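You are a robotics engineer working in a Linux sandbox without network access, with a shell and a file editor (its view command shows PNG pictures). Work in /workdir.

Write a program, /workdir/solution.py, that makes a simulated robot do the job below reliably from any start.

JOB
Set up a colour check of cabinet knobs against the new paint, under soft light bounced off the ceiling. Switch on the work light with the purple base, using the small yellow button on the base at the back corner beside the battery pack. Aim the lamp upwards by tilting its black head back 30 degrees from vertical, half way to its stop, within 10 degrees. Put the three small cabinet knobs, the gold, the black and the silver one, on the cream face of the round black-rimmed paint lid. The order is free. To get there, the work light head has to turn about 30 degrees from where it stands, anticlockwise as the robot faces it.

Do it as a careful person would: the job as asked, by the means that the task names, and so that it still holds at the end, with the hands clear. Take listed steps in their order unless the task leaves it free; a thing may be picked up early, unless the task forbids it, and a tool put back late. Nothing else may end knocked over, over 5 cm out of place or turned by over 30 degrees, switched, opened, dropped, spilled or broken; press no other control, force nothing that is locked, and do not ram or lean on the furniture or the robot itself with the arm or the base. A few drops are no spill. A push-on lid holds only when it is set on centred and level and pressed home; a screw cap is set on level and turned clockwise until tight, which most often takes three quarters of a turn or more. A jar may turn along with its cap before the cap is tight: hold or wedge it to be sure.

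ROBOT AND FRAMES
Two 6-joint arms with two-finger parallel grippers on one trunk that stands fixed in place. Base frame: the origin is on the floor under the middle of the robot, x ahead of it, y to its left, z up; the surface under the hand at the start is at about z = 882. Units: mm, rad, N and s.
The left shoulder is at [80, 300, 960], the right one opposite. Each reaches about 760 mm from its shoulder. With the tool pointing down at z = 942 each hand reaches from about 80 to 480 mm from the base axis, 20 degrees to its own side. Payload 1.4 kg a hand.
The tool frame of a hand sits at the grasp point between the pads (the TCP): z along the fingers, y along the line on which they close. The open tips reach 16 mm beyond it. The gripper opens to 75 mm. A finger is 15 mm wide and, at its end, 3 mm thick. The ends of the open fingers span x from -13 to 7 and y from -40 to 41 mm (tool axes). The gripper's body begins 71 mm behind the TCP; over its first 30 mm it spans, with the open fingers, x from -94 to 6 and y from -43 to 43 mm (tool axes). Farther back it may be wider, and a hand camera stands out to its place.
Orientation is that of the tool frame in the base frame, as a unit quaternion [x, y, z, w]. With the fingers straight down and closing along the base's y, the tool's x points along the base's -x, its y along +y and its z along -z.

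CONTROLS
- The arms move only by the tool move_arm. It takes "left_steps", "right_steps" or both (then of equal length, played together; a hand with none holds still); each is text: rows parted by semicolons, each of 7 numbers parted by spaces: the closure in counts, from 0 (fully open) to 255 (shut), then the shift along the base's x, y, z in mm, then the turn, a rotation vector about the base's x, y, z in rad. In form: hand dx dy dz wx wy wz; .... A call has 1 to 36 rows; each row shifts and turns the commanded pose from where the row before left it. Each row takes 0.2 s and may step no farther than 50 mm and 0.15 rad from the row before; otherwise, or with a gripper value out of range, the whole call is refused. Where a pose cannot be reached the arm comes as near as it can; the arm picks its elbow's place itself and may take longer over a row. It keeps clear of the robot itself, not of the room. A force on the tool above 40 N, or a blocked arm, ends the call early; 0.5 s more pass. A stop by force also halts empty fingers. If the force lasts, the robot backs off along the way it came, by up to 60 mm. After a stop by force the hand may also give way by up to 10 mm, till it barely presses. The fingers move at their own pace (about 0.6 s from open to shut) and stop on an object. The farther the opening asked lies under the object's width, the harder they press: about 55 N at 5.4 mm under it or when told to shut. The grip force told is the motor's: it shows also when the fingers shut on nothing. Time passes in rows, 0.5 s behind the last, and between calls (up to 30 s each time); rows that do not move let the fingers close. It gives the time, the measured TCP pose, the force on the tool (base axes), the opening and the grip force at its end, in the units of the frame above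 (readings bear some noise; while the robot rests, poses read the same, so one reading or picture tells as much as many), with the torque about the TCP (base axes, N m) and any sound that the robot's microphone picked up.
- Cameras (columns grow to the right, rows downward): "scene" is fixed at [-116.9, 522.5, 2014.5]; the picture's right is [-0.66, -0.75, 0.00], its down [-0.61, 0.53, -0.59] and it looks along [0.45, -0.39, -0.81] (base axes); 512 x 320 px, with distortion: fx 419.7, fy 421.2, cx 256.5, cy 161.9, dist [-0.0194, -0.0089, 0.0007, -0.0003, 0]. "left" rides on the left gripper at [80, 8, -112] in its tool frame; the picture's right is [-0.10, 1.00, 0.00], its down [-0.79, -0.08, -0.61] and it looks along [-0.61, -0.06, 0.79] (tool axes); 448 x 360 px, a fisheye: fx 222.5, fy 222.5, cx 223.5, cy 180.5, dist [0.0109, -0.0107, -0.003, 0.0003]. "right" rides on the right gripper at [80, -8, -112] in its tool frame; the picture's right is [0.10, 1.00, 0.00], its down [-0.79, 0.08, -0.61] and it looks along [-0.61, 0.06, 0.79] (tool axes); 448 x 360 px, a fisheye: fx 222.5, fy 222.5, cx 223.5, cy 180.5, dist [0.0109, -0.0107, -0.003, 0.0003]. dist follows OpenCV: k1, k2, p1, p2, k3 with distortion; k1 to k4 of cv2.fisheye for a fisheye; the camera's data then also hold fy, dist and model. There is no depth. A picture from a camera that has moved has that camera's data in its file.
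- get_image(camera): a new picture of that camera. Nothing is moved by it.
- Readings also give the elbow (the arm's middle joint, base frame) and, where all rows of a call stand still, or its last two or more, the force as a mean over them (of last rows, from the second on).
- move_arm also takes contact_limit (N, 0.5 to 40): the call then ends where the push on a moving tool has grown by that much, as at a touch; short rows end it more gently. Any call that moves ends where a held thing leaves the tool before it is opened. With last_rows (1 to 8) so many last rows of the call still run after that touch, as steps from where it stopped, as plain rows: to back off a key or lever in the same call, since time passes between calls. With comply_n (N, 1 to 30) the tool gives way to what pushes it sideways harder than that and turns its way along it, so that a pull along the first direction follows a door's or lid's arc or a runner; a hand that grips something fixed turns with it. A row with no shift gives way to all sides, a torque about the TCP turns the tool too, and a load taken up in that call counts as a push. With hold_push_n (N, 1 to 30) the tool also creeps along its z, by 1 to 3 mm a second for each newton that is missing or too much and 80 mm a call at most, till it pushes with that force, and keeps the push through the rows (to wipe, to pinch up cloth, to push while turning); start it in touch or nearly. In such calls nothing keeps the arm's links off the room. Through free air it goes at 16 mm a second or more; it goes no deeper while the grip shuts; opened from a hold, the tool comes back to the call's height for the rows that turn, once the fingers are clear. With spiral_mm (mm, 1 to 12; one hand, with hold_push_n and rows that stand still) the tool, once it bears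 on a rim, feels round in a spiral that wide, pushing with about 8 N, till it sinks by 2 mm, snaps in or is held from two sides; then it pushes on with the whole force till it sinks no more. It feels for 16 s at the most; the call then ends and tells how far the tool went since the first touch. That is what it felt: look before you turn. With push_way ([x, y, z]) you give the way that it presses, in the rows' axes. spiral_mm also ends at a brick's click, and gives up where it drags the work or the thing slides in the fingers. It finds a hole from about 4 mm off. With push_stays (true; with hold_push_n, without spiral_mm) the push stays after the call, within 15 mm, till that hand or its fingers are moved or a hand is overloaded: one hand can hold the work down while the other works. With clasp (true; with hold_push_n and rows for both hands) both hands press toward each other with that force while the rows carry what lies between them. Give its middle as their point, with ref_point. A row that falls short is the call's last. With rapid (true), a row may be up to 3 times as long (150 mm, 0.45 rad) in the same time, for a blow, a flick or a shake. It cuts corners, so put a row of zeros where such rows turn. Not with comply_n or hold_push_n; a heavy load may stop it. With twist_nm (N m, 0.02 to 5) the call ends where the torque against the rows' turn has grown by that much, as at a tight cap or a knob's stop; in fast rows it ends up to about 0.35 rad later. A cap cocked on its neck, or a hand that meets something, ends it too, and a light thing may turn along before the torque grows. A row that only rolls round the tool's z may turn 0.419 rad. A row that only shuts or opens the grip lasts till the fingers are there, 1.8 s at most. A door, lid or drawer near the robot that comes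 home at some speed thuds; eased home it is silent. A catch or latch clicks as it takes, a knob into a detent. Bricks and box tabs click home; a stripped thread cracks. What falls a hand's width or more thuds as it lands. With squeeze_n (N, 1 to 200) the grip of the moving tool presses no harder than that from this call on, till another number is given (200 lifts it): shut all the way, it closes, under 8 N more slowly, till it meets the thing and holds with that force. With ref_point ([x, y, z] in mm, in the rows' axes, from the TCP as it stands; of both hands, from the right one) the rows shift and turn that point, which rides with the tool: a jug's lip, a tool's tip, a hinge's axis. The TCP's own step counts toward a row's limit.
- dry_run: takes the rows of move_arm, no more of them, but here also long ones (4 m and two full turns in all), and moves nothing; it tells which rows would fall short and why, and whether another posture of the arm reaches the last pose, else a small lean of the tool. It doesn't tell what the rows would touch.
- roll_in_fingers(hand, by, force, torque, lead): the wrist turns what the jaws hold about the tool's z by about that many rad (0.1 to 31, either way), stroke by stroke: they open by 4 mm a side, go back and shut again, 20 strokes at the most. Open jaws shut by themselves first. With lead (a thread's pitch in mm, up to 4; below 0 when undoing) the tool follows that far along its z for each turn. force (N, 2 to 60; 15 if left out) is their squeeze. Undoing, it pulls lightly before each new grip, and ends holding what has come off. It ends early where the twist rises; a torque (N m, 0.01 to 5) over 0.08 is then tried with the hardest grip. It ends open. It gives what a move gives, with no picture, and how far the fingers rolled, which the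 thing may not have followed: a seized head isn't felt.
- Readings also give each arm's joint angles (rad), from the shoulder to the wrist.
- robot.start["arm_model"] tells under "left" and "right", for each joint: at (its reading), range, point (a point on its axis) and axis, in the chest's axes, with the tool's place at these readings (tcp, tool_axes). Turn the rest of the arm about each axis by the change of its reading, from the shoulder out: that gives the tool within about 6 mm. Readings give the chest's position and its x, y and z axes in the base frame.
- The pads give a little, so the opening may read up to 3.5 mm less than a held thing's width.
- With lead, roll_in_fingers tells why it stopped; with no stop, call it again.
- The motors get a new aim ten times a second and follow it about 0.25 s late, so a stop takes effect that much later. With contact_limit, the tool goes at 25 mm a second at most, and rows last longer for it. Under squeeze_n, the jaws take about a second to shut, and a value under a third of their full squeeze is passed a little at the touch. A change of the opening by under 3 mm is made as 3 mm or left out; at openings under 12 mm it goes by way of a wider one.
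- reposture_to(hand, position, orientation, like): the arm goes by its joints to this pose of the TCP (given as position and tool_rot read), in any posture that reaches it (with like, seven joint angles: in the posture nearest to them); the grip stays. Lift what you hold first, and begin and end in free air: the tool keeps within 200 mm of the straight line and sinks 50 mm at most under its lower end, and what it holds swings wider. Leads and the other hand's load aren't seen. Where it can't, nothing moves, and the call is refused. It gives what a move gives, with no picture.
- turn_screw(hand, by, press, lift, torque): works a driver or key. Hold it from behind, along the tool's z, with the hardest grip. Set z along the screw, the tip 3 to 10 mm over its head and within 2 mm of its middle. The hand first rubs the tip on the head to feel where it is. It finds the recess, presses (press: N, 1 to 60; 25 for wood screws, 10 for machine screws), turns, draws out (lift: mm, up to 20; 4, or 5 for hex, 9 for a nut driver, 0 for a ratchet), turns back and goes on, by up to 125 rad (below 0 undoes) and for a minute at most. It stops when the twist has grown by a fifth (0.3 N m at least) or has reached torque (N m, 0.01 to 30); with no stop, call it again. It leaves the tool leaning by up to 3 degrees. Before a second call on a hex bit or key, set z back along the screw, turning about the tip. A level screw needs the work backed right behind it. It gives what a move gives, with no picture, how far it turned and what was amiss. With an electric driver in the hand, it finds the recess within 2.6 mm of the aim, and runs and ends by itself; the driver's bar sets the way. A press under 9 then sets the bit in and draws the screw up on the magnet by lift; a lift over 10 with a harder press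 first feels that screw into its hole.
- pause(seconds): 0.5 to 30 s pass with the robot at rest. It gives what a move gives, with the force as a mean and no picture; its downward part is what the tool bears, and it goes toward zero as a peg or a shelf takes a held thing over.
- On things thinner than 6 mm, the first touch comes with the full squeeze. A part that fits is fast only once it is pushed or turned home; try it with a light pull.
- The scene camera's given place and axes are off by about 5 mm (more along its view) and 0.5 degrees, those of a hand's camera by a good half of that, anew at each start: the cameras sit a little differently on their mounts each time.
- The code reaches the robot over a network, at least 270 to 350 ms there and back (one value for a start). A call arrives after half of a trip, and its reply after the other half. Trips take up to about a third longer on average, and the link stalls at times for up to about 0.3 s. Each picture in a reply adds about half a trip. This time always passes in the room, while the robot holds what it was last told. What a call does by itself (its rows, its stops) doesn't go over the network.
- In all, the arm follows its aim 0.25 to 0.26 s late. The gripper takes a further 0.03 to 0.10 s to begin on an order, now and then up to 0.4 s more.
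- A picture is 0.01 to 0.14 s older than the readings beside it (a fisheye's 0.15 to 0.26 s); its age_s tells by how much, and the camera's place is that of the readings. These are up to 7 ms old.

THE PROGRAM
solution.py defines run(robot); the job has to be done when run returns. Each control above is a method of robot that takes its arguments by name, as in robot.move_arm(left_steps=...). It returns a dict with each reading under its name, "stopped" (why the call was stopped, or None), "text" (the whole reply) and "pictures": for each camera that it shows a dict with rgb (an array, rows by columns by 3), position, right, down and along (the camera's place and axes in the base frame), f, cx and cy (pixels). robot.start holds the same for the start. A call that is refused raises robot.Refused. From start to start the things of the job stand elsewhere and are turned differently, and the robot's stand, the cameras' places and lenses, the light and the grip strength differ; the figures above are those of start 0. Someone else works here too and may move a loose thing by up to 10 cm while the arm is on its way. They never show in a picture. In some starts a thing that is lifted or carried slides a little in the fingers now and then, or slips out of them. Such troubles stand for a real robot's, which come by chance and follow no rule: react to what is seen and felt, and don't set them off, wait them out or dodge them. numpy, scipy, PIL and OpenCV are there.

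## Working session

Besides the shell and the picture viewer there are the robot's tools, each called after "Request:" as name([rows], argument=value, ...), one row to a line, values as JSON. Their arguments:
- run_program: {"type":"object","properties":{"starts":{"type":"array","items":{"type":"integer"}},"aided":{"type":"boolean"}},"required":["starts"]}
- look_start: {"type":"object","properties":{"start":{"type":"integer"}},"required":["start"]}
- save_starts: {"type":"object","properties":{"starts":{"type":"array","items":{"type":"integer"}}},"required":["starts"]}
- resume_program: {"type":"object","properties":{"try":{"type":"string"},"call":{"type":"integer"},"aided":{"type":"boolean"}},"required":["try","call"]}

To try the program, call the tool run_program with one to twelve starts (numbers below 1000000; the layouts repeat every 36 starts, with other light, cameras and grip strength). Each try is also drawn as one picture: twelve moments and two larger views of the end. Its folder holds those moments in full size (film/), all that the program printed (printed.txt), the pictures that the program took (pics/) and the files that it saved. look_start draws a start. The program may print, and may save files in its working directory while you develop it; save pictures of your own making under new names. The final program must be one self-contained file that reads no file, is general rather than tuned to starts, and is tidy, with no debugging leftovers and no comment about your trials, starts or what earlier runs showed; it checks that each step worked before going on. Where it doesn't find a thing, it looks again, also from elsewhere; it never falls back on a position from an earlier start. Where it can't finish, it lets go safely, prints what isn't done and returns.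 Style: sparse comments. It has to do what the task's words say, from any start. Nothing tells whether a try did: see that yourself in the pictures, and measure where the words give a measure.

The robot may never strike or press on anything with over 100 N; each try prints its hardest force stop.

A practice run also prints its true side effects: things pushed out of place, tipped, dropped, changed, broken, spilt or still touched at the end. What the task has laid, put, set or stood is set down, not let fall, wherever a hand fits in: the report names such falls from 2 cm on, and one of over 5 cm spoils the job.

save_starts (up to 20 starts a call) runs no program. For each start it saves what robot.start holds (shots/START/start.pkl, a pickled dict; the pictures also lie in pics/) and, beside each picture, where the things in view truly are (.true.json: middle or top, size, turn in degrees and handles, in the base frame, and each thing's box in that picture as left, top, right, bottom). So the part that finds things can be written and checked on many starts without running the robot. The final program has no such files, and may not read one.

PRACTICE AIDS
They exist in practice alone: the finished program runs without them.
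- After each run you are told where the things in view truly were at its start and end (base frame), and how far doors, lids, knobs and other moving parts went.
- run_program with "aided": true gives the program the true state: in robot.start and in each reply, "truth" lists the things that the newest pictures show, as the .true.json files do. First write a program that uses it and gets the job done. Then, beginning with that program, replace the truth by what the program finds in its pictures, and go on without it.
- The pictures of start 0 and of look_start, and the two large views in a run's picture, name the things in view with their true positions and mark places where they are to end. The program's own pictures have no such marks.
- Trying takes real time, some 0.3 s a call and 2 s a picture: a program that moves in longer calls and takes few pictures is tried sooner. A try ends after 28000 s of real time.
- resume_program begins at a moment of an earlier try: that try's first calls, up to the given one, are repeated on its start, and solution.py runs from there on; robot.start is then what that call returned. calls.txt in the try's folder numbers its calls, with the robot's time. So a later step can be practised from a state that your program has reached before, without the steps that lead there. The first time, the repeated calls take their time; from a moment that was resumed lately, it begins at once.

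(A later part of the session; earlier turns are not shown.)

```bash
cd /workdir; ls; wc -l src/*.py dev/*; cat dev/build.sh dev/rec.py; cat src/10_base.py src/20_arm.py
```

```text
dev
pics
runs
shots
solution.py
src
start0
view
     231 src/10_base.py
     220 src/20_arm.py
     150 src/30_lamp.py
      76 src/40_knobs.py
     400 src/50_job.py
   32749 dev/D1.pkl
       4 dev/brief.sh
       9 dev/build.sh
      34 dev/cam.py
       7 dev/crop.py
      29 dev/data.py
      18 dev/downs.py
      76 dev/exp1.py
      25 dev/jl.py
      51 dev/kin.py
      35 dev/lib0.py
      57 dev/lib1.py
      14 dev/lidviews.py
      10 dev/mont.py
      15 dev/moves.py
      24 dev/rec.py
      69 dev/reg.py
      12 dev/show.py
      25 dev/survey_run.py
      12 dev/t1.py
      26 dev/t10.py
       8 dev/t11.py
      13 dev/t12.py
       8 dev/t13.py
      14 dev/t14.py
      25 dev/t15.py
      18 dev/t16.py
      17 dev/t17.py
      18 dev/t18.py
      17 dev/t19.py
      20 dev/t2.py
      28 dev/t20.py
      29 dev/t21.py
      11 dev/t22.py
      26 dev/t23.py
       9 dev/t24.py
       7 dev/t25.py
      22 dev/t26.py
      19 dev/t27.py
      33 dev/t28.py
      15 dev/t29.py
      13 dev/t3.py
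      19 dev/t30.py
      16 dev/t31.py
      17 dev/t4.py
      27 dev/t5.py
      26 dev/t6.py
      21 dev/t7.py
      49 dev/t8.py
      23 dev/t9.py
       8 dev/tab.py
      18 dev/touched.py
   34972 total
#!/bin/bash
# usage: build.sh [extra run file]  -> solution.py with the dev wrapper
cd /workdir
python3 - "$@" <<'P'
import glob,sys
parts=[open(f).read().strip('\n') for f in sorted(glob.glob('src/*.py'))]
parts+=[open(f).read().strip('\n') for f in sys.argv[1:]]
open('solution.py','w').write('\n\n\n'.join(parts)+'\n')
P


import pickle as _pk, traceback as _tb, sys
class _Rec:
    def __init__(s, r): s._r = r; s.log = []; s.start = r.start; s.Refused = r.Refused
    def __getattr__(s, n):
        f = getattr(s._r, n)
        def g(**k):
            out = f(**k); s.log.append((n, k, out)); return out
        return g
_NOTES = []
def note(*a): _NOTES.append(f'{len(_R[0].log)} ' + ' '.join(' '.join(str(np.round(x, 1)).split()) if isinstance(x, np.ndarray) else f'{x:.2f}' if isinstance(x, float) else str(x) for x in a))
_KEEP = []
def keep(tag, v):
    d = dict(v.__dict__); d['rgb'] = v.rgb.astype(np.uint8); d.pop('tints'); d['call'] = len(_R[0].log); _KEEP.append((tag, d))
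_R = []
_run = run
def run(robot):
    r = _Rec(robot); _R.append(r)
    try: _run(r)
    except Exception: print(_tb.format_exc()[-900:])
    finally:
        _pk.dump(dict(start=robot.start, log=r.log, keep=_KEEP), open('log.pkl', 'wb'))
        open('notes.txt', 'w').write('\n'.join(_NOTES) + '\n')
"""Colour check: three knobs onto the paint lid, the lamp head tilted back, the work light on.

All places are kept in one frame: the counter as the scene camera sees it. Each hand picture is
located on the counter's speckle pattern, which also tells where that hand truly is.
"""
import itertools

import cv2
import numpy as np
from scipy.ndimage import gaussian_filter1d, map_coordinates
from scipy.optimize import least_squares
from scipy.spatial.transform import Rotation

# Sizes in mm; heights are above the counter.
COUNTER = 915.0
LID_FACE_RADIUS, LID_RADIUS, LID_RIM_HEIGHT, LID_FACE_HEIGHT = 67.2, 75.0, 6.0, 7.0
KNOB_RADIUS, KNOB_WAIST, KNOB_TOP = 15.5, 22.5, 28.0
# The lamp's own axes: x the way it shines, y to its left, z up.
LAMP_BUTTON = np.array([-70.0, 46.0, 35.0])
LAMP_PIVOT = np.array([55.0, 0.0, 115.0])
HEAD_GOAL = 30.0
FINGER_TIP = np.array([5.5, 1.5, 16.0])
OPEN, SQUEEZE = 75.0, 35.0

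UP = np.array([0.0, 0.0, 1.0])
CELL = 1.5
XS, YS = np.arange(280, 820, CELL), np.arange(-620, 560, CELL)


class Trouble(Exception):
    """A step could not be carried out."""


def turn(vector):
    return Rotation.from_rotvec(vector).as_matrix()


def turn_between(a, b):
    return Rotation.from_matrix(b @ a.T).as_rotvec()


def pointing(bearing, tilt):
    """Tool axes with level jaws and the fingers tilted from straight down toward a bearing."""
    return Rotation.from_euler("ZY", [bearing, 180 - tilt], degrees=True).as_matrix()


def heading(bearing):
    return np.array([np.cos(np.radians(bearing)), np.sin(np.radians(bearing)), 0.0])


def above(xy, height):
    xy = np.asarray(xy, float)[..., :2]
    return np.concatenate([xy, np.full(xy.shape[:-1] + (1,), COUNTER + height)], -1)


def apart(a, b):
    return np.hypot(a[0] - b[0], a[1] - b[1])


def blur(image, sigma):
    return cv2.GaussianBlur(image, (0, 0), sigma)


def ramp(value, low, high):
    return np.clip((value - low) / (high - low), 0, 1)


def sample(image, uv):
    return map_coordinates(image, [uv[..., 1], uv[..., 0]], order=1, mode="nearest")


def climb(score, x, steps, halvings=4):
    """Pattern search for the greatest score."""
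    x, steps = np.array(x, float), np.array(steps, float)
    best = score(x)
    for _ in range(halvings + 1):
        for _ in range(25):
            before = best
            for step in np.vstack([np.diag(steps), -np.diag(steps)]):
                value = score(x + step)
                if value > best:
                    best, x = value, x + step
            if best == before:
                break
        steps /= 2
    return x, best


class View:
    """A picture with its camera."""

    def __init__(self, picture):
        self.rgb = np.asarray(picture["rgb"], np.float32)
        self.p = np.array(picture["position"], float)
        axes = np.array([picture["right"], picture["down"], picture["along"]]).T
        self.R = Rotation.from_matrix(axes).as_matrix()
        self.f = np.array([picture["f"], picture.get("fy", picture["f"])])
        self.centre = np.array([picture["cx"], picture["cy"]])
        self.dist = np.array(picture.get("dist", np.zeros(5)), float)
        self.fisheye = picture.get("model") == "fisheye"
        self.tints = {}
        self.free = np.zeros(self.rgb.shape[:2], np.uint8)
        self.free[2:-2, 2:-2] = 1
        if self.fisheye:
            rows, cols = np.indices(self.free.shape)
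            self.free[np.hypot(cols - self.centre[0], rows - self.centre[1]) > self.f[0]] = 0

    def pixels(self, v):
        k = self.dist
        if self.fisheye:
            r = np.hypot(v[..., 0], v[..., 1]) + 1e-9
            a = np.arctan2(r, v[..., 2])
            b = np.minimum(a * a, 2.0)
            gain = a * (1 + b * (k[0] + b * (k[1] + b * (k[2] + b * k[3])))) / r
            return v[..., :2] * gain[..., None] * self.f + self.centre
        x, y = np.moveaxis(v[..., :2] / np.maximum(v[..., 2:], 1e-6), -1, 0)
        b = np.minimum(x * x + y * y, 2.0)
        gain = 1 + b * (k[0] + b * (k[1] + b * k[4]))
        xy = np.stack([x * gain + 2 * k[2] * x * y + k[3] * (b + 2 * x * x),
                       y * gain + 2 * k[3] * x * y + k[2] * (b + 2 * y * y)], -1)
        return xy * self.f + self.centre

    def project(self, points):
        return self.pixels((np.asarray(points, float) - self.p) @ self.R)

    def sees(self, points):
        return sample(self.free, self.project(points)) > 0

    def plan(self, height, xs=XS, ys=YS, image=None):
        """The picture redrawn from above on a level plane, and where that is valid."""
        points = above(np.stack(np.meshgrid(xs, ys, indexing="ij"), -1), height)
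        uv = self.project(points).astype(np.float32)
        rays = points - self.p
        valid = cv2.remap(self.free, uv, None, cv2.INTER_NEAREST) > 0
        valid &= -rays[..., 2] > 0.3 * np.linalg.norm(rays, axis=-1)
        return cv2.remap(self.rgb if image is None else image, uv, None, cv2.INTER_CUBIC).clip(0, 255), valid

    def balanced(self):
        """Colours relative to the counter's, which becomes (1, 1, 1)."""
        image, valid = self.plan(0, XS[::4], YS[::4])
        if valid.sum() < 50:
            return self.rgb / np.median(self.rgb[self.free > 0], axis=0)
        cells = image[valid] + 1
        level = cells.mean(-1, keepdims=True)
        plain = (np.ptp(cells, axis=-1) < 0.3 * level[:, 0]) & (level[:, 0] > 70) & (level[:, 0] < 215)
        if plain.sum() < 30:
            plain[:] = True
        tint = np.median((cells / level)[plain], axis=0)
        return (self.rgb / (tint * np.median(level[plain]))).astype(np.float32)


def speckle(view):
    """The counter's pattern as a view shows it, freed from lighting."""
    image, valid = view.plan(0)
    weight = valid.astype(np.float32)
    grey = np.log(image.mean(-1) + 20) * weight

    def smooth(a, sigma):
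        return blur(a, sigma) / (blur(weight, sigma) + 1e-4)

    band = (smooth(grey, 1.3) - smooth(grey, 5)) * weight
    return (band / np.sqrt(smooth(band * band, 8) + 0.03 ** 2)).clip(-2, 2), valid


def match_patches(view, pattern, reach, half=13):
    """Pairs of counter points: as the view places them, and where the pattern has them."""
    seen, valid = speckle(view)
    whole = cv2.blur(valid.astype(np.float32), (2 * half + 1,) * 2) > 0.9
    s = int(reach / CELL)
    padded = np.pad(pattern, s)
    pairs = []
    for i, j in itertools.product(range(half, len(XS) - half, half), range(half, len(YS) - half, half)):
        if not whole[i, j]:
            continue
        fit = cv2.matchTemplate(padded[i - half:i + half + 2 * s + 1, j - half:j + half + 2 * s + 1],
                                seen[i - half:i + half + 1, j - half:j + half + 1], cv2.TM_CCOEFF_NORMED)
        a, b = np.unravel_index(fit.argmax(), fit.shape)
        if 0 < a < 2 * s and 0 < b < 2 * s and fit[a, b] > 0.45:
            fine = [(u - w) / (2 * (u + w - 2 * v) - 1e-9) for u, v, w in (fit[a - 1:a + 2, b], fit[a, b - 1:b + 2])]
            shift = (np.array([a, b]) - s + fine) * CELL
            pairs.append([XS[i], YS[j], XS[i] + shift[0], YS[j] + shift[1], fit[a, b]])
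    pairs = np.array(pairs).reshape(-1, 5)
    return pairs[:, :2], pairs[:, 2:4], pairs[:, 4]


def locate(view, pattern, spread, reach):
    """Moves a view's camera till it agrees with the pattern.

    Gives the shift and turn and their covariance, or None with the camera left as it was.
    """
    p0, R0 = view.p, view.R
    prior = np.linalg.inv(spread)
    nudges = np.diag([0.01] * 3 + [1e-4] * 3)
    rng = np.random.default_rng(0)
    x = np.zeros(6)
    for reach, slack in ((reach, 6.0), (15, 3.0), (6, 1.5)):
        here, there, quality = match_patches(view, pattern, reach)
        if len(here) < 10:
            break
        rays = (above(here, 0) - view.p) @ view.R

        def miss(x):
            p, d = p0 + x[:3], rays @ (turn(x[3:]) @ R0).T
            return p[:2] + d[:, :2] * (COUNTER - p[2]) / np.minimum(d[:, 2:], -1e-3) - there

        def slopes(x):
            return np.stack([(miss(x + n) - miss(x)) / n.sum() for n in nudges], -1)

        J = slopes(x)
        guesses = [x]
        for _ in range(120):
            few = rng.choice(len(here), 3, replace=False, p=quality ** 4 / (quality ** 4).sum())
            A, guess = J[few].reshape(-1, 6), x
            for _ in range(2):
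                guess = guess - np.linalg.solve(A.T @ A + prior, A.T @ miss(guess)[few].ravel() + prior @ guess)
            guesses.append(guess)
        x = max(guesses, key=lambda g: np.exp(-(miss(g) ** 2).sum(1) / (2 * slack ** 2)).sum())
        for _ in range(6):
            error, J = miss(x), slopes(x)
            weight = 1 / (1 + (error ** 2).sum(1) / (slack / 2) ** 2) ** 2
            H = np.einsum("n,nai,naj->ij", weight, J, J) + prior
            x = x - np.linalg.solve(H, np.einsum("n,nai,na->i", weight, J, error) + prior @ x)
        view.p, view.R = p0 + x[:3], turn(x[3:]) @ R0
    else:
        agree = np.linalg.norm(miss(x), axis=1) < slack
        if agree.sum() >= max(14, 0.4 * len(agree)):
            return x, np.linalg.inv(H)
    view.p, view.R = p0, R0
    return None


class Arm:
    """One arm: its kinematics, what has been learnt of its errors, and moves in the counter's frame."""

    JOINTS = [0, 1, 3, 4, 5, 6]
    STRAIGHT_ELBOW = 0.24

    def __init__(self, robot, side):
        self.robot, self.side = robot, side
        start = robot.start
        model = start["arm_model"][side]
        chest, axes = np.array(start["chest position"]), np.array(start["chest axes"])
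        self.zero = np.array(model["at"])[self.JOINTS]
        self.low, self.high = np.array(model["range"])[self.JOINTS].T
        self.low[2] = max(self.low[2], self.STRAIGHT_ELBOW)
        self.points = np.array(model["point"])[self.JOINTS] @ axes + chest
        self.axes = np.array(model["axis"])[self.JOINTS] @ axes
        self.tcp = np.array(model["tcp"]) @ axes + chest
        self.tool = Rotation.from_matrix((np.array(model["tool_axes"]) @ axes).T).as_matrix()
        self.base = self.points[0]
        self.forget()
        self.asked_gap, self.clicks = OPEN, 0
        self.read(start)
        camera = View(start["pictures"][side])
        self.eye = self.read_R.T @ (camera.p - self.read_p)
        self.eye_axes = self.read_R.T @ camera.R
        self.eye_shift = np.zeros(3)

    def forget(self):
        # Six joint offsets and a shift, with their covariance.
        self.error = np.zeros(9)
        self.spread = np.diag([0.025] * 3 + [0.07] * 3 + [15.0] * 3) ** 2

    def read(self, reply):
        self.reply = reply
        self.clicks += "click" in str(reply.get("heard"))
        self.q = np.array(reply[self.side + "_joint angles"])[self.JOINTS]
        self.read_p = np.array(reply[self.side + "_position"])
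        self.read_R = Rotation.from_quat(reply[self.side + "_tool_rot"]).as_matrix()
        self.gap = reply[self.side + "_finger_gap"]

    def forward(self, q):
        R, shift = np.eye(3), np.zeros(3)
        points, axes = [], []
        for r, point, axis in zip(turn(self.axes * (q - self.zero)[:, None]), self.points, self.axes):
            points.append(R @ point + shift)
            axes.append(R @ axis)
            R, shift = R @ r, shift + R @ (point - r @ point)
        p, axes = R @ self.tcp + shift, np.array(axes)
        return p, R @ self.tool, np.vstack([np.cross(axes, p - points).T, axes.T])

    def pose(self, q=None):
        p, R, _ = self.forward((self.q if q is None else q) + self.error[:6])
        return p + self.error[6:], R

    def solve(self, p, R):
        """The joint readings at which the tool truly has this pose, and their room to the limits."""
        q = self.zero.copy()
        weight = np.array([1, 1, 1, 200, 200, 200.0])
        for _ in range(40):
            at, axes, J = self.forward(q)
            miss = np.r_[p - self.error[6:] - at, turn_between(axes, R)] * weight
            if np.linalg.norm(miss) < 0.1:
                q = q - self.error[:6]
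                return q, min((q - self.low).min(), (self.high - q).min())
            J = J * weight[:, None]
            step = np.linalg.solve(J.T @ J + 25 * np.eye(6), J.T @ miss)
            q = q + step * min(1, 0.4 / np.abs(step).max())
            q[2] = max(q[2], self.STRAIGHT_ELBOW + 0.02)
        return None, -1.0

    def can(self, p, R, room=0.06):
        q, margin = self.solve(p, R)
        return margin > room and q[2] > self.STRAIGHT_ELBOW + 0.3

    def bearing(self, p):
        return np.degrees(np.arctan2(p[1] - self.base[1], p[0] - self.base[0]))

    def radius(self, p):
        return apart(p, self.base)

    def outward(self, p, least=0, bearing=None):
        """The most upright tool axes that reach a place, by default pointing away from the shoulder."""
        for tilt in range(least, 90):
            R = pointing(self.bearing(p) if bearing is None else bearing, tilt)
            if self.can(p, R):
                return R
        raise Trouble(f"the {self.side} arm cannot reach {np.round(p)}")

    def play(self, rows, **options):
        closure = round(255 * (1 - self.asked_gap / OPEN))
        text = "; ".join(f"{closure} " + " ".join(f"{v:.5f}" for v in row) for row in rows)
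        try:
            self.read(self.robot.move_arm(**{self.side + "_steps": text}, **options))
        except self.robot.Refused as refusal:
            raise Trouble(f"a move of the {self.side} arm was refused: {refusal}")
        if self.reply["stopped"]:
            raise Trouble(f"the {self.side} arm was stopped: {self.reply['stopped']}")

    def follow(self, joint_path):
        """Moves on from the present readings, easing into the end."""
        path = np.array([self.q, *joint_path])
        path = np.insert(path, -1, [path[-1] + u * (path[-2] - path[-1]) for u in (0.45, 0.15)], axis=0)
        poses = [self.forward(q)[:2] for q in path]
        rows = [np.r_[b[0] - a[0], turn_between(a[1], b[1])] for a, b in zip(poses, poses[1:])] + [np.zeros(6)]
        for first in range(0, len(rows), 36):
            self.play(rows[first:first + 36])

    def joints(self, p, R):
        q, margin = self.solve(p, R)
        if margin < 0:
            raise Trouble(f"the {self.side} arm cannot reach {np.round(p)}")
        return q

    def swing(self, p, R):
        """Through free air, joint by joint."""
        q = self.joints(p, R)
        count = 1 + int(np.abs(q - self.q) @ [14, 12, 9, 8, 8, 8])
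        self.follow(np.linspace(self.q, q, count + 1)[1:])

    def line(self, p, R=None, step=15):
        p0, R0 = self.pose()
        R = R0 if R is None else R
        twist = turn_between(R0, R)
        bend = np.abs(self.joints(p, R) - self.q).max()
        count = 1 + int(max(np.linalg.norm(p - p0) / step, np.linalg.norm(twist) / 0.07, bend / 0.06))
        self.follow([self.joints(p0 + (p - p0) * u, turn(twist * u) @ R0) for u in np.arange(1, count + 1) / count])

    def approach(self, p, R, way, distances):
        """Comes in by stages along one line, so that joint friction stays the same and is made up for."""
        for distance in distances:
            self.line(p - distance * way, R, step=8)

    def nudge(self, shift):
        self.play([np.r_[shift / 2, 0, 0, 0]] * 2 + [np.zeros(6)])

    def grip(self, gap):
        self.asked_gap = gap
        self.play([np.zeros(6)] * 3, squeeze_n=SQUEEZE)

    def post(self, bearing, radius=400, height=175):
        p = above(self.base + radius * heading(bearing), height)
        return p, self.outward(p)

    def travel(self, p, R):
        """Swings round only near the shoulder and high up; goes in and out along radial lines."""
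        here = self.pose()[0]
        if abs(self.bearing(here) - self.bearing(p)) > 4:
            for end in (here, p):
                if self.radius(end) > 450 or end[2] < COUNTER + 100:
                    self.swing(*self.post(self.bearing(end), min(self.radius(end), 400)))
        self.swing(p, R)

    def picture(self):
        """A hand picture taken at rest, with the camera placed as well as is known."""
        for _ in range(6):
            before = self.read_p
            self.read(self.robot.pause(seconds=0.5))
            if np.linalg.norm(self.read_p - before) > 0.4:
                continue
            view = View(self.robot.get_image(camera=self.side)["pictures"][self.side])
            if np.linalg.norm(view.p - self.read_p - self.read_R @ self.eye) < 2.0:
                break
        else:
            view = View(self.robot.get_image(camera=self.side)["pictures"][self.side])
        view.q, view.gap = self.q, self.gap
        self.place(view)
        for (u, v), out in zip(self.tips(view, self.eye_shift), (-1, 1)):
            outline = [(u - 5 * out, v - 6), (u - 12 * out, v + 25), (u - 12 * out, 400), (u + 115 * out, 400),
                       (u + 115 * out, v + 90), (u + 6 * out, v - 6)]
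            cv2.fillPoly(view.free, [np.int32(outline)], 0)
        view.free[int(view.centre[1] + 0.3 * view.f[1]):] = 0
        return view

    def place(self, view):
        p, R = self.pose(view.q)
        view.p, view.R = p + R @ (self.eye + self.eye_shift), R @ self.eye_axes

    def tips(self, view, eye_shift):
        tips = (FINGER_TIP + [0, view.gap / 2, 0]) * [[1, -1, 1], [1, 1, 1]]
        return view.pixels((tips - self.eye - eye_shift) @ self.eye_axes)

    def learn(self, view, pattern):
        """Locates a view on the counter and learns the arm's errors from it; tells whether that worked."""
        self.place(view)
        p, _, J = self.forward(view.q + self.error[:6])
        lever = view.p - self.error[6:] - p
        G = np.hstack([np.vstack([J[:3] + np.cross(J[3:].T, lever).T, J[3:]]), np.eye(6, 3)])
        spread = self.spread + np.diag([0.001] * 6 + [2.0] * 3) ** 2
        expected = G @ spread @ G.T + np.diag([0.2] * 3 + [0.002] * 3) ** 2
        found = locate(view, pattern, expected, 70 if np.trace(expected[3:, 3:]) > 0.03 ** 2 else 25)
        if found is None:
            return False
        gain = spread @ G.T @ np.linalg.inv(expected)
        self.error = self.error + gain @ found[0]
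        self.spread = spread - gain @ (expected - found[1]) @ gain.T
        return True

    def find_fingers(self, views):
        """Finds how the camera sits on its mount from the open fingers, dark in all these views."""
        grey = np.log(blur(np.max([v.rgb.mean(-1) for v in views], axis=0), 0.6) + 20)
        along = np.linspace(0, 1, 24)[:, None]
        # A finger's edges in pixels from its tip (outward, down), each with its normal and weight.
        edges = [((-2.5, 4), (-3.9, 30), (-1, 0), 1), ((2.8, 2.5), (25.8, 30.5), (0.8, -0.6), 1),
                 ((-1, 0), (1, 0), (0, -1), 0.3)]

        def contrast(shift):
            total = 0.0
            for tip, out in zip(self.tips(views[0], shift), (-1, 1)):
                for a, b, normal, weight in edges:
                    line = tip + (np.array(a) * (1 - along) + np.array(b) * along) * (out, 1)
                    off = 1.2 * np.array(normal) * (out, 1)
                    total += weight * np.clip(sample(grey, line + off) - sample(grey, line - off), -0.2, 0.9).mean()
            return total - 0.002 * shift @ shift

        grid = np.array(list(itertools.product(range(-8, 9, 2), range(-8, 9, 2), range(-12, 13, 3))), float)
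        best, _ = climb(lambda x: contrast(self.eye_axes @ x),
                        max(grid, key=lambda x: contrast(self.eye_axes @ x)), [1, 1, 1.5], 3)
        self.eye_shift = self.eye_axes @ best
```

```bash
cd /workdir; cat src/50_job.py
```

```text
class Job:
    def __init__(self, robot):
        self.robot = robot
        self.left, self.right = Arm(robot, "left"), Arm(robot, "right")
        self.pattern = self.lid = self.lamp = None
        self.knobs, self.unseen, self.grasp = {}, [], GRASP

    def park(self, arm):
        arm.travel(*arm.post(55 if arm is self.left else -30, 240))

    def look(self, arm, pose=None):
        """A hand picture located on the counter, or None."""
        if pose is not None:
            arm.travel(*pose)
        view = arm.picture()
        ok = arm.learn(view, self.pattern)
        keep(sys._getframe(1).f_code.co_name + ('' if ok else ' lost'), view)
        if not ok: note('LOST view')
        return view if ok else None

    def calibrate(self, arm, posts):
        """Looks from several posts to find the camera's seat and the arm's errors."""
        views = []
        for post in posts:
            arm.travel(*arm.post(*post))
            views.append(arm.picture())
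        arm.find_fingers(views)
        views = [view for view in views if arm.learn(view, self.pattern)]
        note('calibrate', len(views), np.degrees(arm.error[:6]), arm.error[6:], arm.eye_shift)
        if len(views) < 2:
            raise Trouble(f"the {arm.side} hand camera does not recognise the counter")
        return views

    def prepare(self):
        for arm in (self.left, self.right):
            arm.line(arm.pose()[0] + [-10, 0, 110], pointing(0, 6))
            self.park(arm)
        scene = View(self.robot.get_image(camera="scene")["pictures"]["scene"])
        self.pattern = speckle(scene)[0]
        views = self.calibrate(self.right, [(-5, 345), (12, 440), (28, 345), (45, 345)])
        circles = [circle for circle in map(find_lid, views) if circle is not None]
        if circles:
            # The lid's known size sets the scale of the scene camera's map.
            circle = np.median(circles, axis=0)
            scene.p = above(circle, 0) + (scene.p - above(circle, 0)) * LID_FACE_RADIUS / circle[2]
            self.pattern = speckle(scene)[0]
            self.right.forget()
            views = [view for view in views if self.right.learn(view, self.pattern)]
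        keep('scene', scene); [keep('survey', v) for v in views]
        circles = [circle for circle in map(find_lid, views) if circle is not None]
        if circles:
            self.lid = np.median(circles, axis=0)[:2]
            self.search(views)

    def wide_views(self):
        """Looks from one post after another, giving the last few views each time."""
        arm, views = self.right, []
        middle = 15 if self.lid is None else arm.bearing(self.lid)
        for swing, *rest in ((14, 400), (32, 345), (-6, 370), (6, 280, 200), (22, 440, 210), (48, 345), (-22, 345)):
            view = self.look(arm, arm.post(middle + swing, *rest))
            if view is not None:
                views.append(view)
                yield views[-4:]

    def view_lid(self, aside=0):
        """Finds the lid anew and gives a view of it from close above."""
        arm = self.right
        for _ in range(4):
            circle = None
            if self.lid is not None:
                view = self.look(arm, arm.post(arm.bearing(self.lid) + aside, min(arm.radius(self.lid) - 55, 580), 155))
                circle = None if view is None else find_lid(view)
                if circle is not None and apart(circle, self.lid) < 20:
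                    self.lid = circle[:2]
                    return view
            if circle is None:
                circle = next((c for c in (find_lid(views[-1]) for views in self.wide_views()) if c is not None), None)
            self.lid = None if circle is None else circle[:2]
        raise Trouble("the paint lid was not found")

    def search(self, views):
        """Looks all over the counter for the knobs that are not yet found."""
        for kind in self.missing():
            self.mark(kind, find_knob(views, kind, self.lid, self.right.base + 480 * heading(20), 340))

    def missing(self):
        return [kind for kind in KNOB_RINGS if kind not in self.knobs]

    def mark(self, kind, centre):
        if centre is not None:
            self.knobs[kind] = centre

    def survey(self):
        """Finds the lid and the knobs anew: first where they should be, then anywhere."""
        loose = {kind: centre for kind, centre in self.knobs.items() if not self.on_lid(centre)}
        placed = {kind: centre - [*self.lid, 0] for kind, centre in self.knobs.items() if kind not in loose}
        self.knobs = {}
        for aside in (0, 7):
            close = self.view_lid(aside)
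            for kind in set(placed) - set(self.knobs):
                self.mark(kind, find_knob([close], kind, self.lid, placed[kind][:2] + self.lid, 15, 0.3))
            if set(placed) == set(self.knobs):
                break
        posts = self.wide_views()
        while self.missing() and (views := next(posts, None)):
            for kind in set(loose) - set(self.knobs):
                self.mark(kind, find_knob(views, kind, self.lid, loose[kind], 10))
            if len(views) >= 3:
                self.search(views)
        for kind in self.missing():
            self.mark(kind, find_knob([close], kind, self.lid, self.lid, LID_RADIUS, 0.35))
        # A knob that was set down and shows nowhere else keeps its place free.
        self.unseen = self.missing()
        for kind in set(placed) - set(self.knobs):
            self.knobs[kind] = placed[kind] + [*self.lid, 0]
        note('stock', self.lid, *[f'{k} {np.round(p[:2] - self.lid)}' for k, p in self.knobs.items()], self.unseen)

    def on_lid(self, centre):
        return apart(centre, self.lid) < 52

    def set_knobs(self):
        if self.missing():
            self.survey()
        for _ in range(10):
            loose = [kind for kind, centre in self.knobs.items() if not self.on_lid(centre)]
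            if not loose:
                break
            kind = min(loose, key=lambda kind: apart(self.knobs[kind], self.lid))
            try:
                self.fetch(kind)
            except Trouble as trouble:
                note('TROUBLE', trouble)
                self.let_go()
            self.survey()
        left = [kind for kind in KNOB_RINGS if kind in self.unseen or not self.on_lid(self.knobs[kind])]
        if left:
            raise Trouble("not seen on the lid: " + ", ".join(left))

    def choose_slot(self, others):
        """The next place on the lid, moved aside if another knob is too near it."""
        arm = self.right
        bearing = arm.bearing(self.lid)
        axes = turn(UP * np.radians(bearing))[:2, :2]
        wanted = SLOTS[sum(map(self.on_lid, others))] - [np.clip(arm.radius(self.lid) - 605, 0, 10), 0]

        def centre(slot):
            return above(self.lid + axes @ slot, LID_FACE_HEIGHT + KNOB_WAIST)

        def merit(slot):
            return min(clearance(centre(slot), pointing(bearing, 40), others), 8) - 0.2 * apart(slot, wanted)

        slots = wanted + np.array(list(itertools.product(range(-80, 81, 2), repeat=2)))
        return centre(max(slots[(np.hypot(*slots.T) < 45) & (slots[:, 1] > -20)], key=merit))

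    def holding(self, centre, bearing, tilt):
        """The tool pose that has a knob's head at this place, tilted further only where it must be."""
        R = self.right.outward(centre - pointing(bearing, tilt) @ self.grasp, tilt, bearing)
        return centre - R @ self.grasp, R

    def fetch(self, kind):
        arm, self.grasp = self.right, GRASP
        others = [centre for other, centre in self.knobs.items() if other != kind]
        slot = self.choose_slot(others)
        # The knob keeps upright by being set down with the tilt that it was taken with.
        tilts = [self.holding(p, arm.bearing(p), 34)[1][2, 2] for p in (slot, self.knobs[kind])]
        tilt = round(np.degrees(np.arccos(-max(tilts))))
        if tilt > 56:
            raise Trouble("the lid is out of reach")
        home, bearing = self.pick(kind, tilt, others)
        del self.knobs[kind]
        try:
            self.carry(slot, tilt, others)
        except Trouble:
            if self.holds_knob():
                self.knobs[kind] = home
                arm.line(*self.holding(above(home, arm.pose()[0][2] - COUNTER), bearing, tilt))
                self.set_down(home, bearing, tilt)
            raise
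        self.knobs[kind] = slot
        self.set_down(slot, arm.bearing(slot), tilt)

    def pick(self, kind, tilt, others):
        arm, centre = self.right, self.knobs[kind]
        bearings = [arm.bearing(centre) + aside for aside in range(-45, 46, 5)]
        bearing = max((b for b in bearings if arm.can(centre + 5 * UP, pointing(b, tilt))),
                      key=lambda b: min(clearance(centre, pointing(b, tilt), others), 12)
                      - 0.1 * abs(b - arm.bearing(centre)), default=arm.bearing(centre))
        arm.travel(*self.holding(centre + 85 * UP, bearing, tilt))
        arm.grip(KNOB_GAP)
        for height in (55, 32):
            arm.line(*self.holding(centre + height * UP, bearing, tilt))
            view = self.look(arm)
            centre = None if view is None else find_knob([view], kind, self.lid, centre, 10)
            if centre is None:
                raise Trouble(f"the {kind} knob is not where it was")
        p, R = self.holding(centre, bearing, tilt)
        arm.approach(p, R, -UP, (16, 6, 0))
        miss = (arm.pose()[0] - p) @ R
        note('pick', kind, 'tilt', tilt, 'aside', round(bearing - arm.bearing(centre)), 'miss', miss)
        arm.grip(0)
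        note('gap', arm.gap)
        if not self.holds_knob():
            raise Trouble(f"the {kind} knob was missed")
        p, R = arm.pose()
        self.grasp = (centre - p) @ R * [1, 0, 1]
        return centre, bearing

    def holds_knob(self):
        return self.right.asked_gap == 0 and 8 < self.right.gap < 36

    def carry(self, slot, tilt, others):
        """Takes the held knob over its slot, no higher than need be."""
        arm = self.right
        start, bearing = arm.pose()[0], arm.bearing(slot)
        gate = slot - 60 * heading(bearing)
        way = np.vstack([np.linspace(start, gate, 25), np.linspace(gate, slot, 8)])
        lift = 16 if all(apart(way.T, other).min() > 45 for other in others) else 34
        arm.line(above(start, slot[2] + lift - COUNTER))
        arm.line(*self.holding(gate + lift * UP, bearing, tilt))
        view = self.look(arm)
        circle = None if view is None else fit_lid(view, self.lid)
        note('carry', lift, None if circle is None else circle - [*self.lid, 0], arm.gap)
        if not self.holds_knob():
            raise Trouble("the knob slipped")
        if circle is None or apart(circle, self.lid) > 6:
            raise Trouble("the lid is not where it was")
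        arm.line(*self.holding(slot + lift * UP, bearing, tilt))

    def set_down(self, centre, bearing, tilt):
        """Lowers the held knob till it stands, then lets go."""
        arm = self.right
        p, R = self.holding(centre, bearing, tilt)
        arm.approach(p, R, -UP, (11, 6))
        lag = 0.0
        for _ in range(16):
            before = arm.pose()[0]
            arm.nudge(np.r_[0.4 * (lag < 2) * (p - before)[:2], -2.5])
            now = arm.pose()[0]
            lag = max(0.0, lag + 2.5 - (before[2] - now[2]))
            note('   down', now - p, lag, np.array(arm.reply['right_wrist_force']))
            if lag > (4 if now[2] < p[2] + 3 else 12) or now[2] < p[2] - 7:
                break
        self.let_go()

    def let_go(self):
        """Opens the right hand and lifts it clear."""
        arm = self.right
        if self.holds_knob():
            arm.grip(KNOB_GAP)
        p, R = arm.pose()
        note('let go', p)
        if p[2] < COUNTER + 70:
            bearing, tilt = np.degrees([np.arctan2(R[1, 2], R[0, 2]), np.arccos(-R[2, 2])])
            p = above(p, 75)
            arm.line(p, arm.outward(p, round(tilt), bearing))
        arm.grip(OPEN)

    def find_lamp(self, arm, bearing):
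        views = []
        for post in ((0, 400), (-18, 345), (18, 345), (0, 300, 230), (-36, 345), (36, 345)):
            view = self.look(arm, arm.post(bearing + post[0], *post[1:]))
            views += [] if view is None else [view]
            if len(views) > 1:
                self.lamp = Lamp.find(views[-3:])
                if self.lamp is not None:
                    note('lamp', self.lamp.state)
                    return
        raise Trouble("the work light was not found")

    def head_hold(self, angle, tilt):
        """The tool pose that has the top of the head between the fingers, from along its hinge."""
        lamp = Lamp(*self.lamp.state[:3], angle)
        return lamp.head_point([0, -26, 31]), lamp.head_axes @ lamp.axes.T @ pointing(lamp.state[2] + 90, tilt)

    def aim_head(self):
        arm = self.right
        self.find_lamp(arm, 35 if self.lid is None else arm.bearing(self.lid) + 22)
        for attempt in range(5):
            tilt = next((t for t in range(62, 82, 2) if all(arm.can(*self.head_hold(a, t)) for a in (0, 35))), 80)
            p, R = self.head_hold(0, tilt)
            back = p - 80 * R[:, 2]
            arm.travel(back - 25 * R[:, 2], R)
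            views = [self.look(arm)]
            arm.line(back, R)
            views = [view for view in views + [self.look(arm)] if view is not None]
            if not (views and self.lamp.fit(views)):
                self.find_lamp(arm, arm.bearing(p))
                continue
            angle = self.lamp.state[3]
            note('head', tilt, self.lamp.state)
            if -4 < angle - HEAD_GOAL < 7:
                return
            self.turn_head(max(angle, 0), tilt)
            arm.line(back - 25 * R[:, 2], R)
        raise Trouble(f"the head stands at about {self.lamp.state[3]:.0f} degrees")

    def turn_head(self, angle, tilt):
        arm = self.right
        p, R = self.head_hold(angle, tilt)
        arm.approach(p, R, R[:, 2], (70, 45, 20, 0))
        note('  hold miss', (arm.pose()[0] - p) @ self.lamp.axes)
        try:
            arm.grip(0)
            note('  gripped', (arm.pose()[0] - p) @ self.lamp.axes, arm.gap)
            if 22 < arm.gap < 34:
                pivot, hinge, first = self.lamp.point(LAMP_PIVOT), -self.lamp.axes[:, 1], arm.pose()[1]
                for _ in range(3):
                    p, R = arm.pose()
                    rest = np.radians(HEAD_GOAL - angle) - turn_between(first, R) @ hinge
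                    note('  rest', np.degrees(rest), np.array(arm.reply['right_wrist_force']), 10 * np.array(arm.reply['right_torque']))
                    if abs(rest) < 0.025:
                        break
                    turns = [turn(hinge * a) for a in np.linspace(0, rest, 2 + int(abs(rest) / 0.04))[1:]]
                    arm.follow([arm.joints(pivot + T @ (p - pivot), T @ R) for T in turns])
        finally:
            p0 = arm.pose()[0]
            arm.grip(OPEN)
            p, R = arm.pose()
            note('  sprang', (p - p0) @ self.lamp.axes)
            arm.line(p - 70 * R[:, 2] + 10 * UP)

    def glow(self):
        """How bright the black head looks from in front, where a lit lamp's glare covers it."""
        arm, head = self.right, self.lamp.point(LAMP_PIVOT)
        arm.grip(0)
        p = arm.post(arm.bearing(self.lamp.state) - 28, 440, 210)[0]
        bearing = min(np.degrees(np.arctan2(head[1] - p[1], head[0] - p[0])) - 32, arm.bearing(p) + 40)
        arm.travel(p, arm.outward(p, bearing=bearing))
        view = arm.picture()
        arm.learn(view, self.pattern)
        keep('glow', view)
        return np.percentile(view.balanced().min(-1)[self.lamp.draw(view) == 4], 25)

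    def switch_on(self):
        arm = self.left
        if self.lamp is None:
            self.find_lamp(self.right, 35)
        dark = self.glow()
        bearing = arm.bearing(self.lamp.point(LAMP_BUTTON))
        views = self.calibrate(arm, [(bearing + 25, 330), (bearing + 10, 420), (bearing + 5, 330), (bearing - 10, 330)])
        [keep('left', v) for v in views]
        found = self.lamp.fit(views); note('lamp', self.lamp.state, found)
        arm.clicks = 0
        for _ in range(5):
            if not found:
                self.find_lamp(arm, bearing + 10)
            try:
                self.press()
            except Trouble as trouble:
                note('TROUBLE', trouble)
            self.park(arm)
            arm.grip(OPEN)
            glow = self.glow(); note('glow', dark, glow, arm.clicks)
            if glow > 1.4 * dark:
                return
            if arm.clicks >= 3:
                break
            found = False
        raise Trouble("the work light was not seen to come on")

    def press(self):
        """Presses the button till it clicks, with shut fingers that lean away from the battery."""
        arm, lamp = self.left, self.lamp
        button = lamp.point(LAMP_BUTTON)
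        for tilt in range(42, 64, 2):
            R = turn(-lamp.axes[:, 0] * np.radians(14)) @ pointing(lamp.state[2], tilt)
            tip = R @ [5, 0, 16] + lamp.axes @ [1.5, -1, 0]
            if arm.can(button - tip + 85 * UP, R):
                break
        arm.grip(0)
        arm.travel(button - tip + 85 * UP, R)
        try:
            for height in (65, 45):
                arm.line(button - tip + height * UP, R)
                view = self.look(arm)
                button = None if view is None else lamp.find_button(view)
                if button is None:
                    raise Trouble("the button is not where it was")
                note('button', tilt, (button - lamp.point(LAMP_BUTTON)) @ lamp.axes)
            p, clicks = button - tip, arm.clicks
            arm.approach(p, R, -UP, (25, 13, 5))
            for _ in range(30):
                miss = p - arm.pose()[0]
                note('   press', -miss @ lamp.axes, np.array(arm.reply['left_wrist_force']), arm.clicks)
                if arm.clicks > clicks or np.hypot(*miss[:2]) > 8 or miss[2] > 8:
                    break
                arm.nudge(np.r_[0.6 * miss[:2], -3.0])
        finally:
            arm.line(above(arm.pose()[0], LAMP_BUTTON[2] - tip[2] + 80), R)


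def run(robot):
    job = Job(robot)
    job.prepare()
    for step in (job.set_knobs, job.aim_head, job.switch_on):
        try:
            step()
        except Trouble as trouble:
            print("Not done:", trouble)
    job.park(job.right)
```

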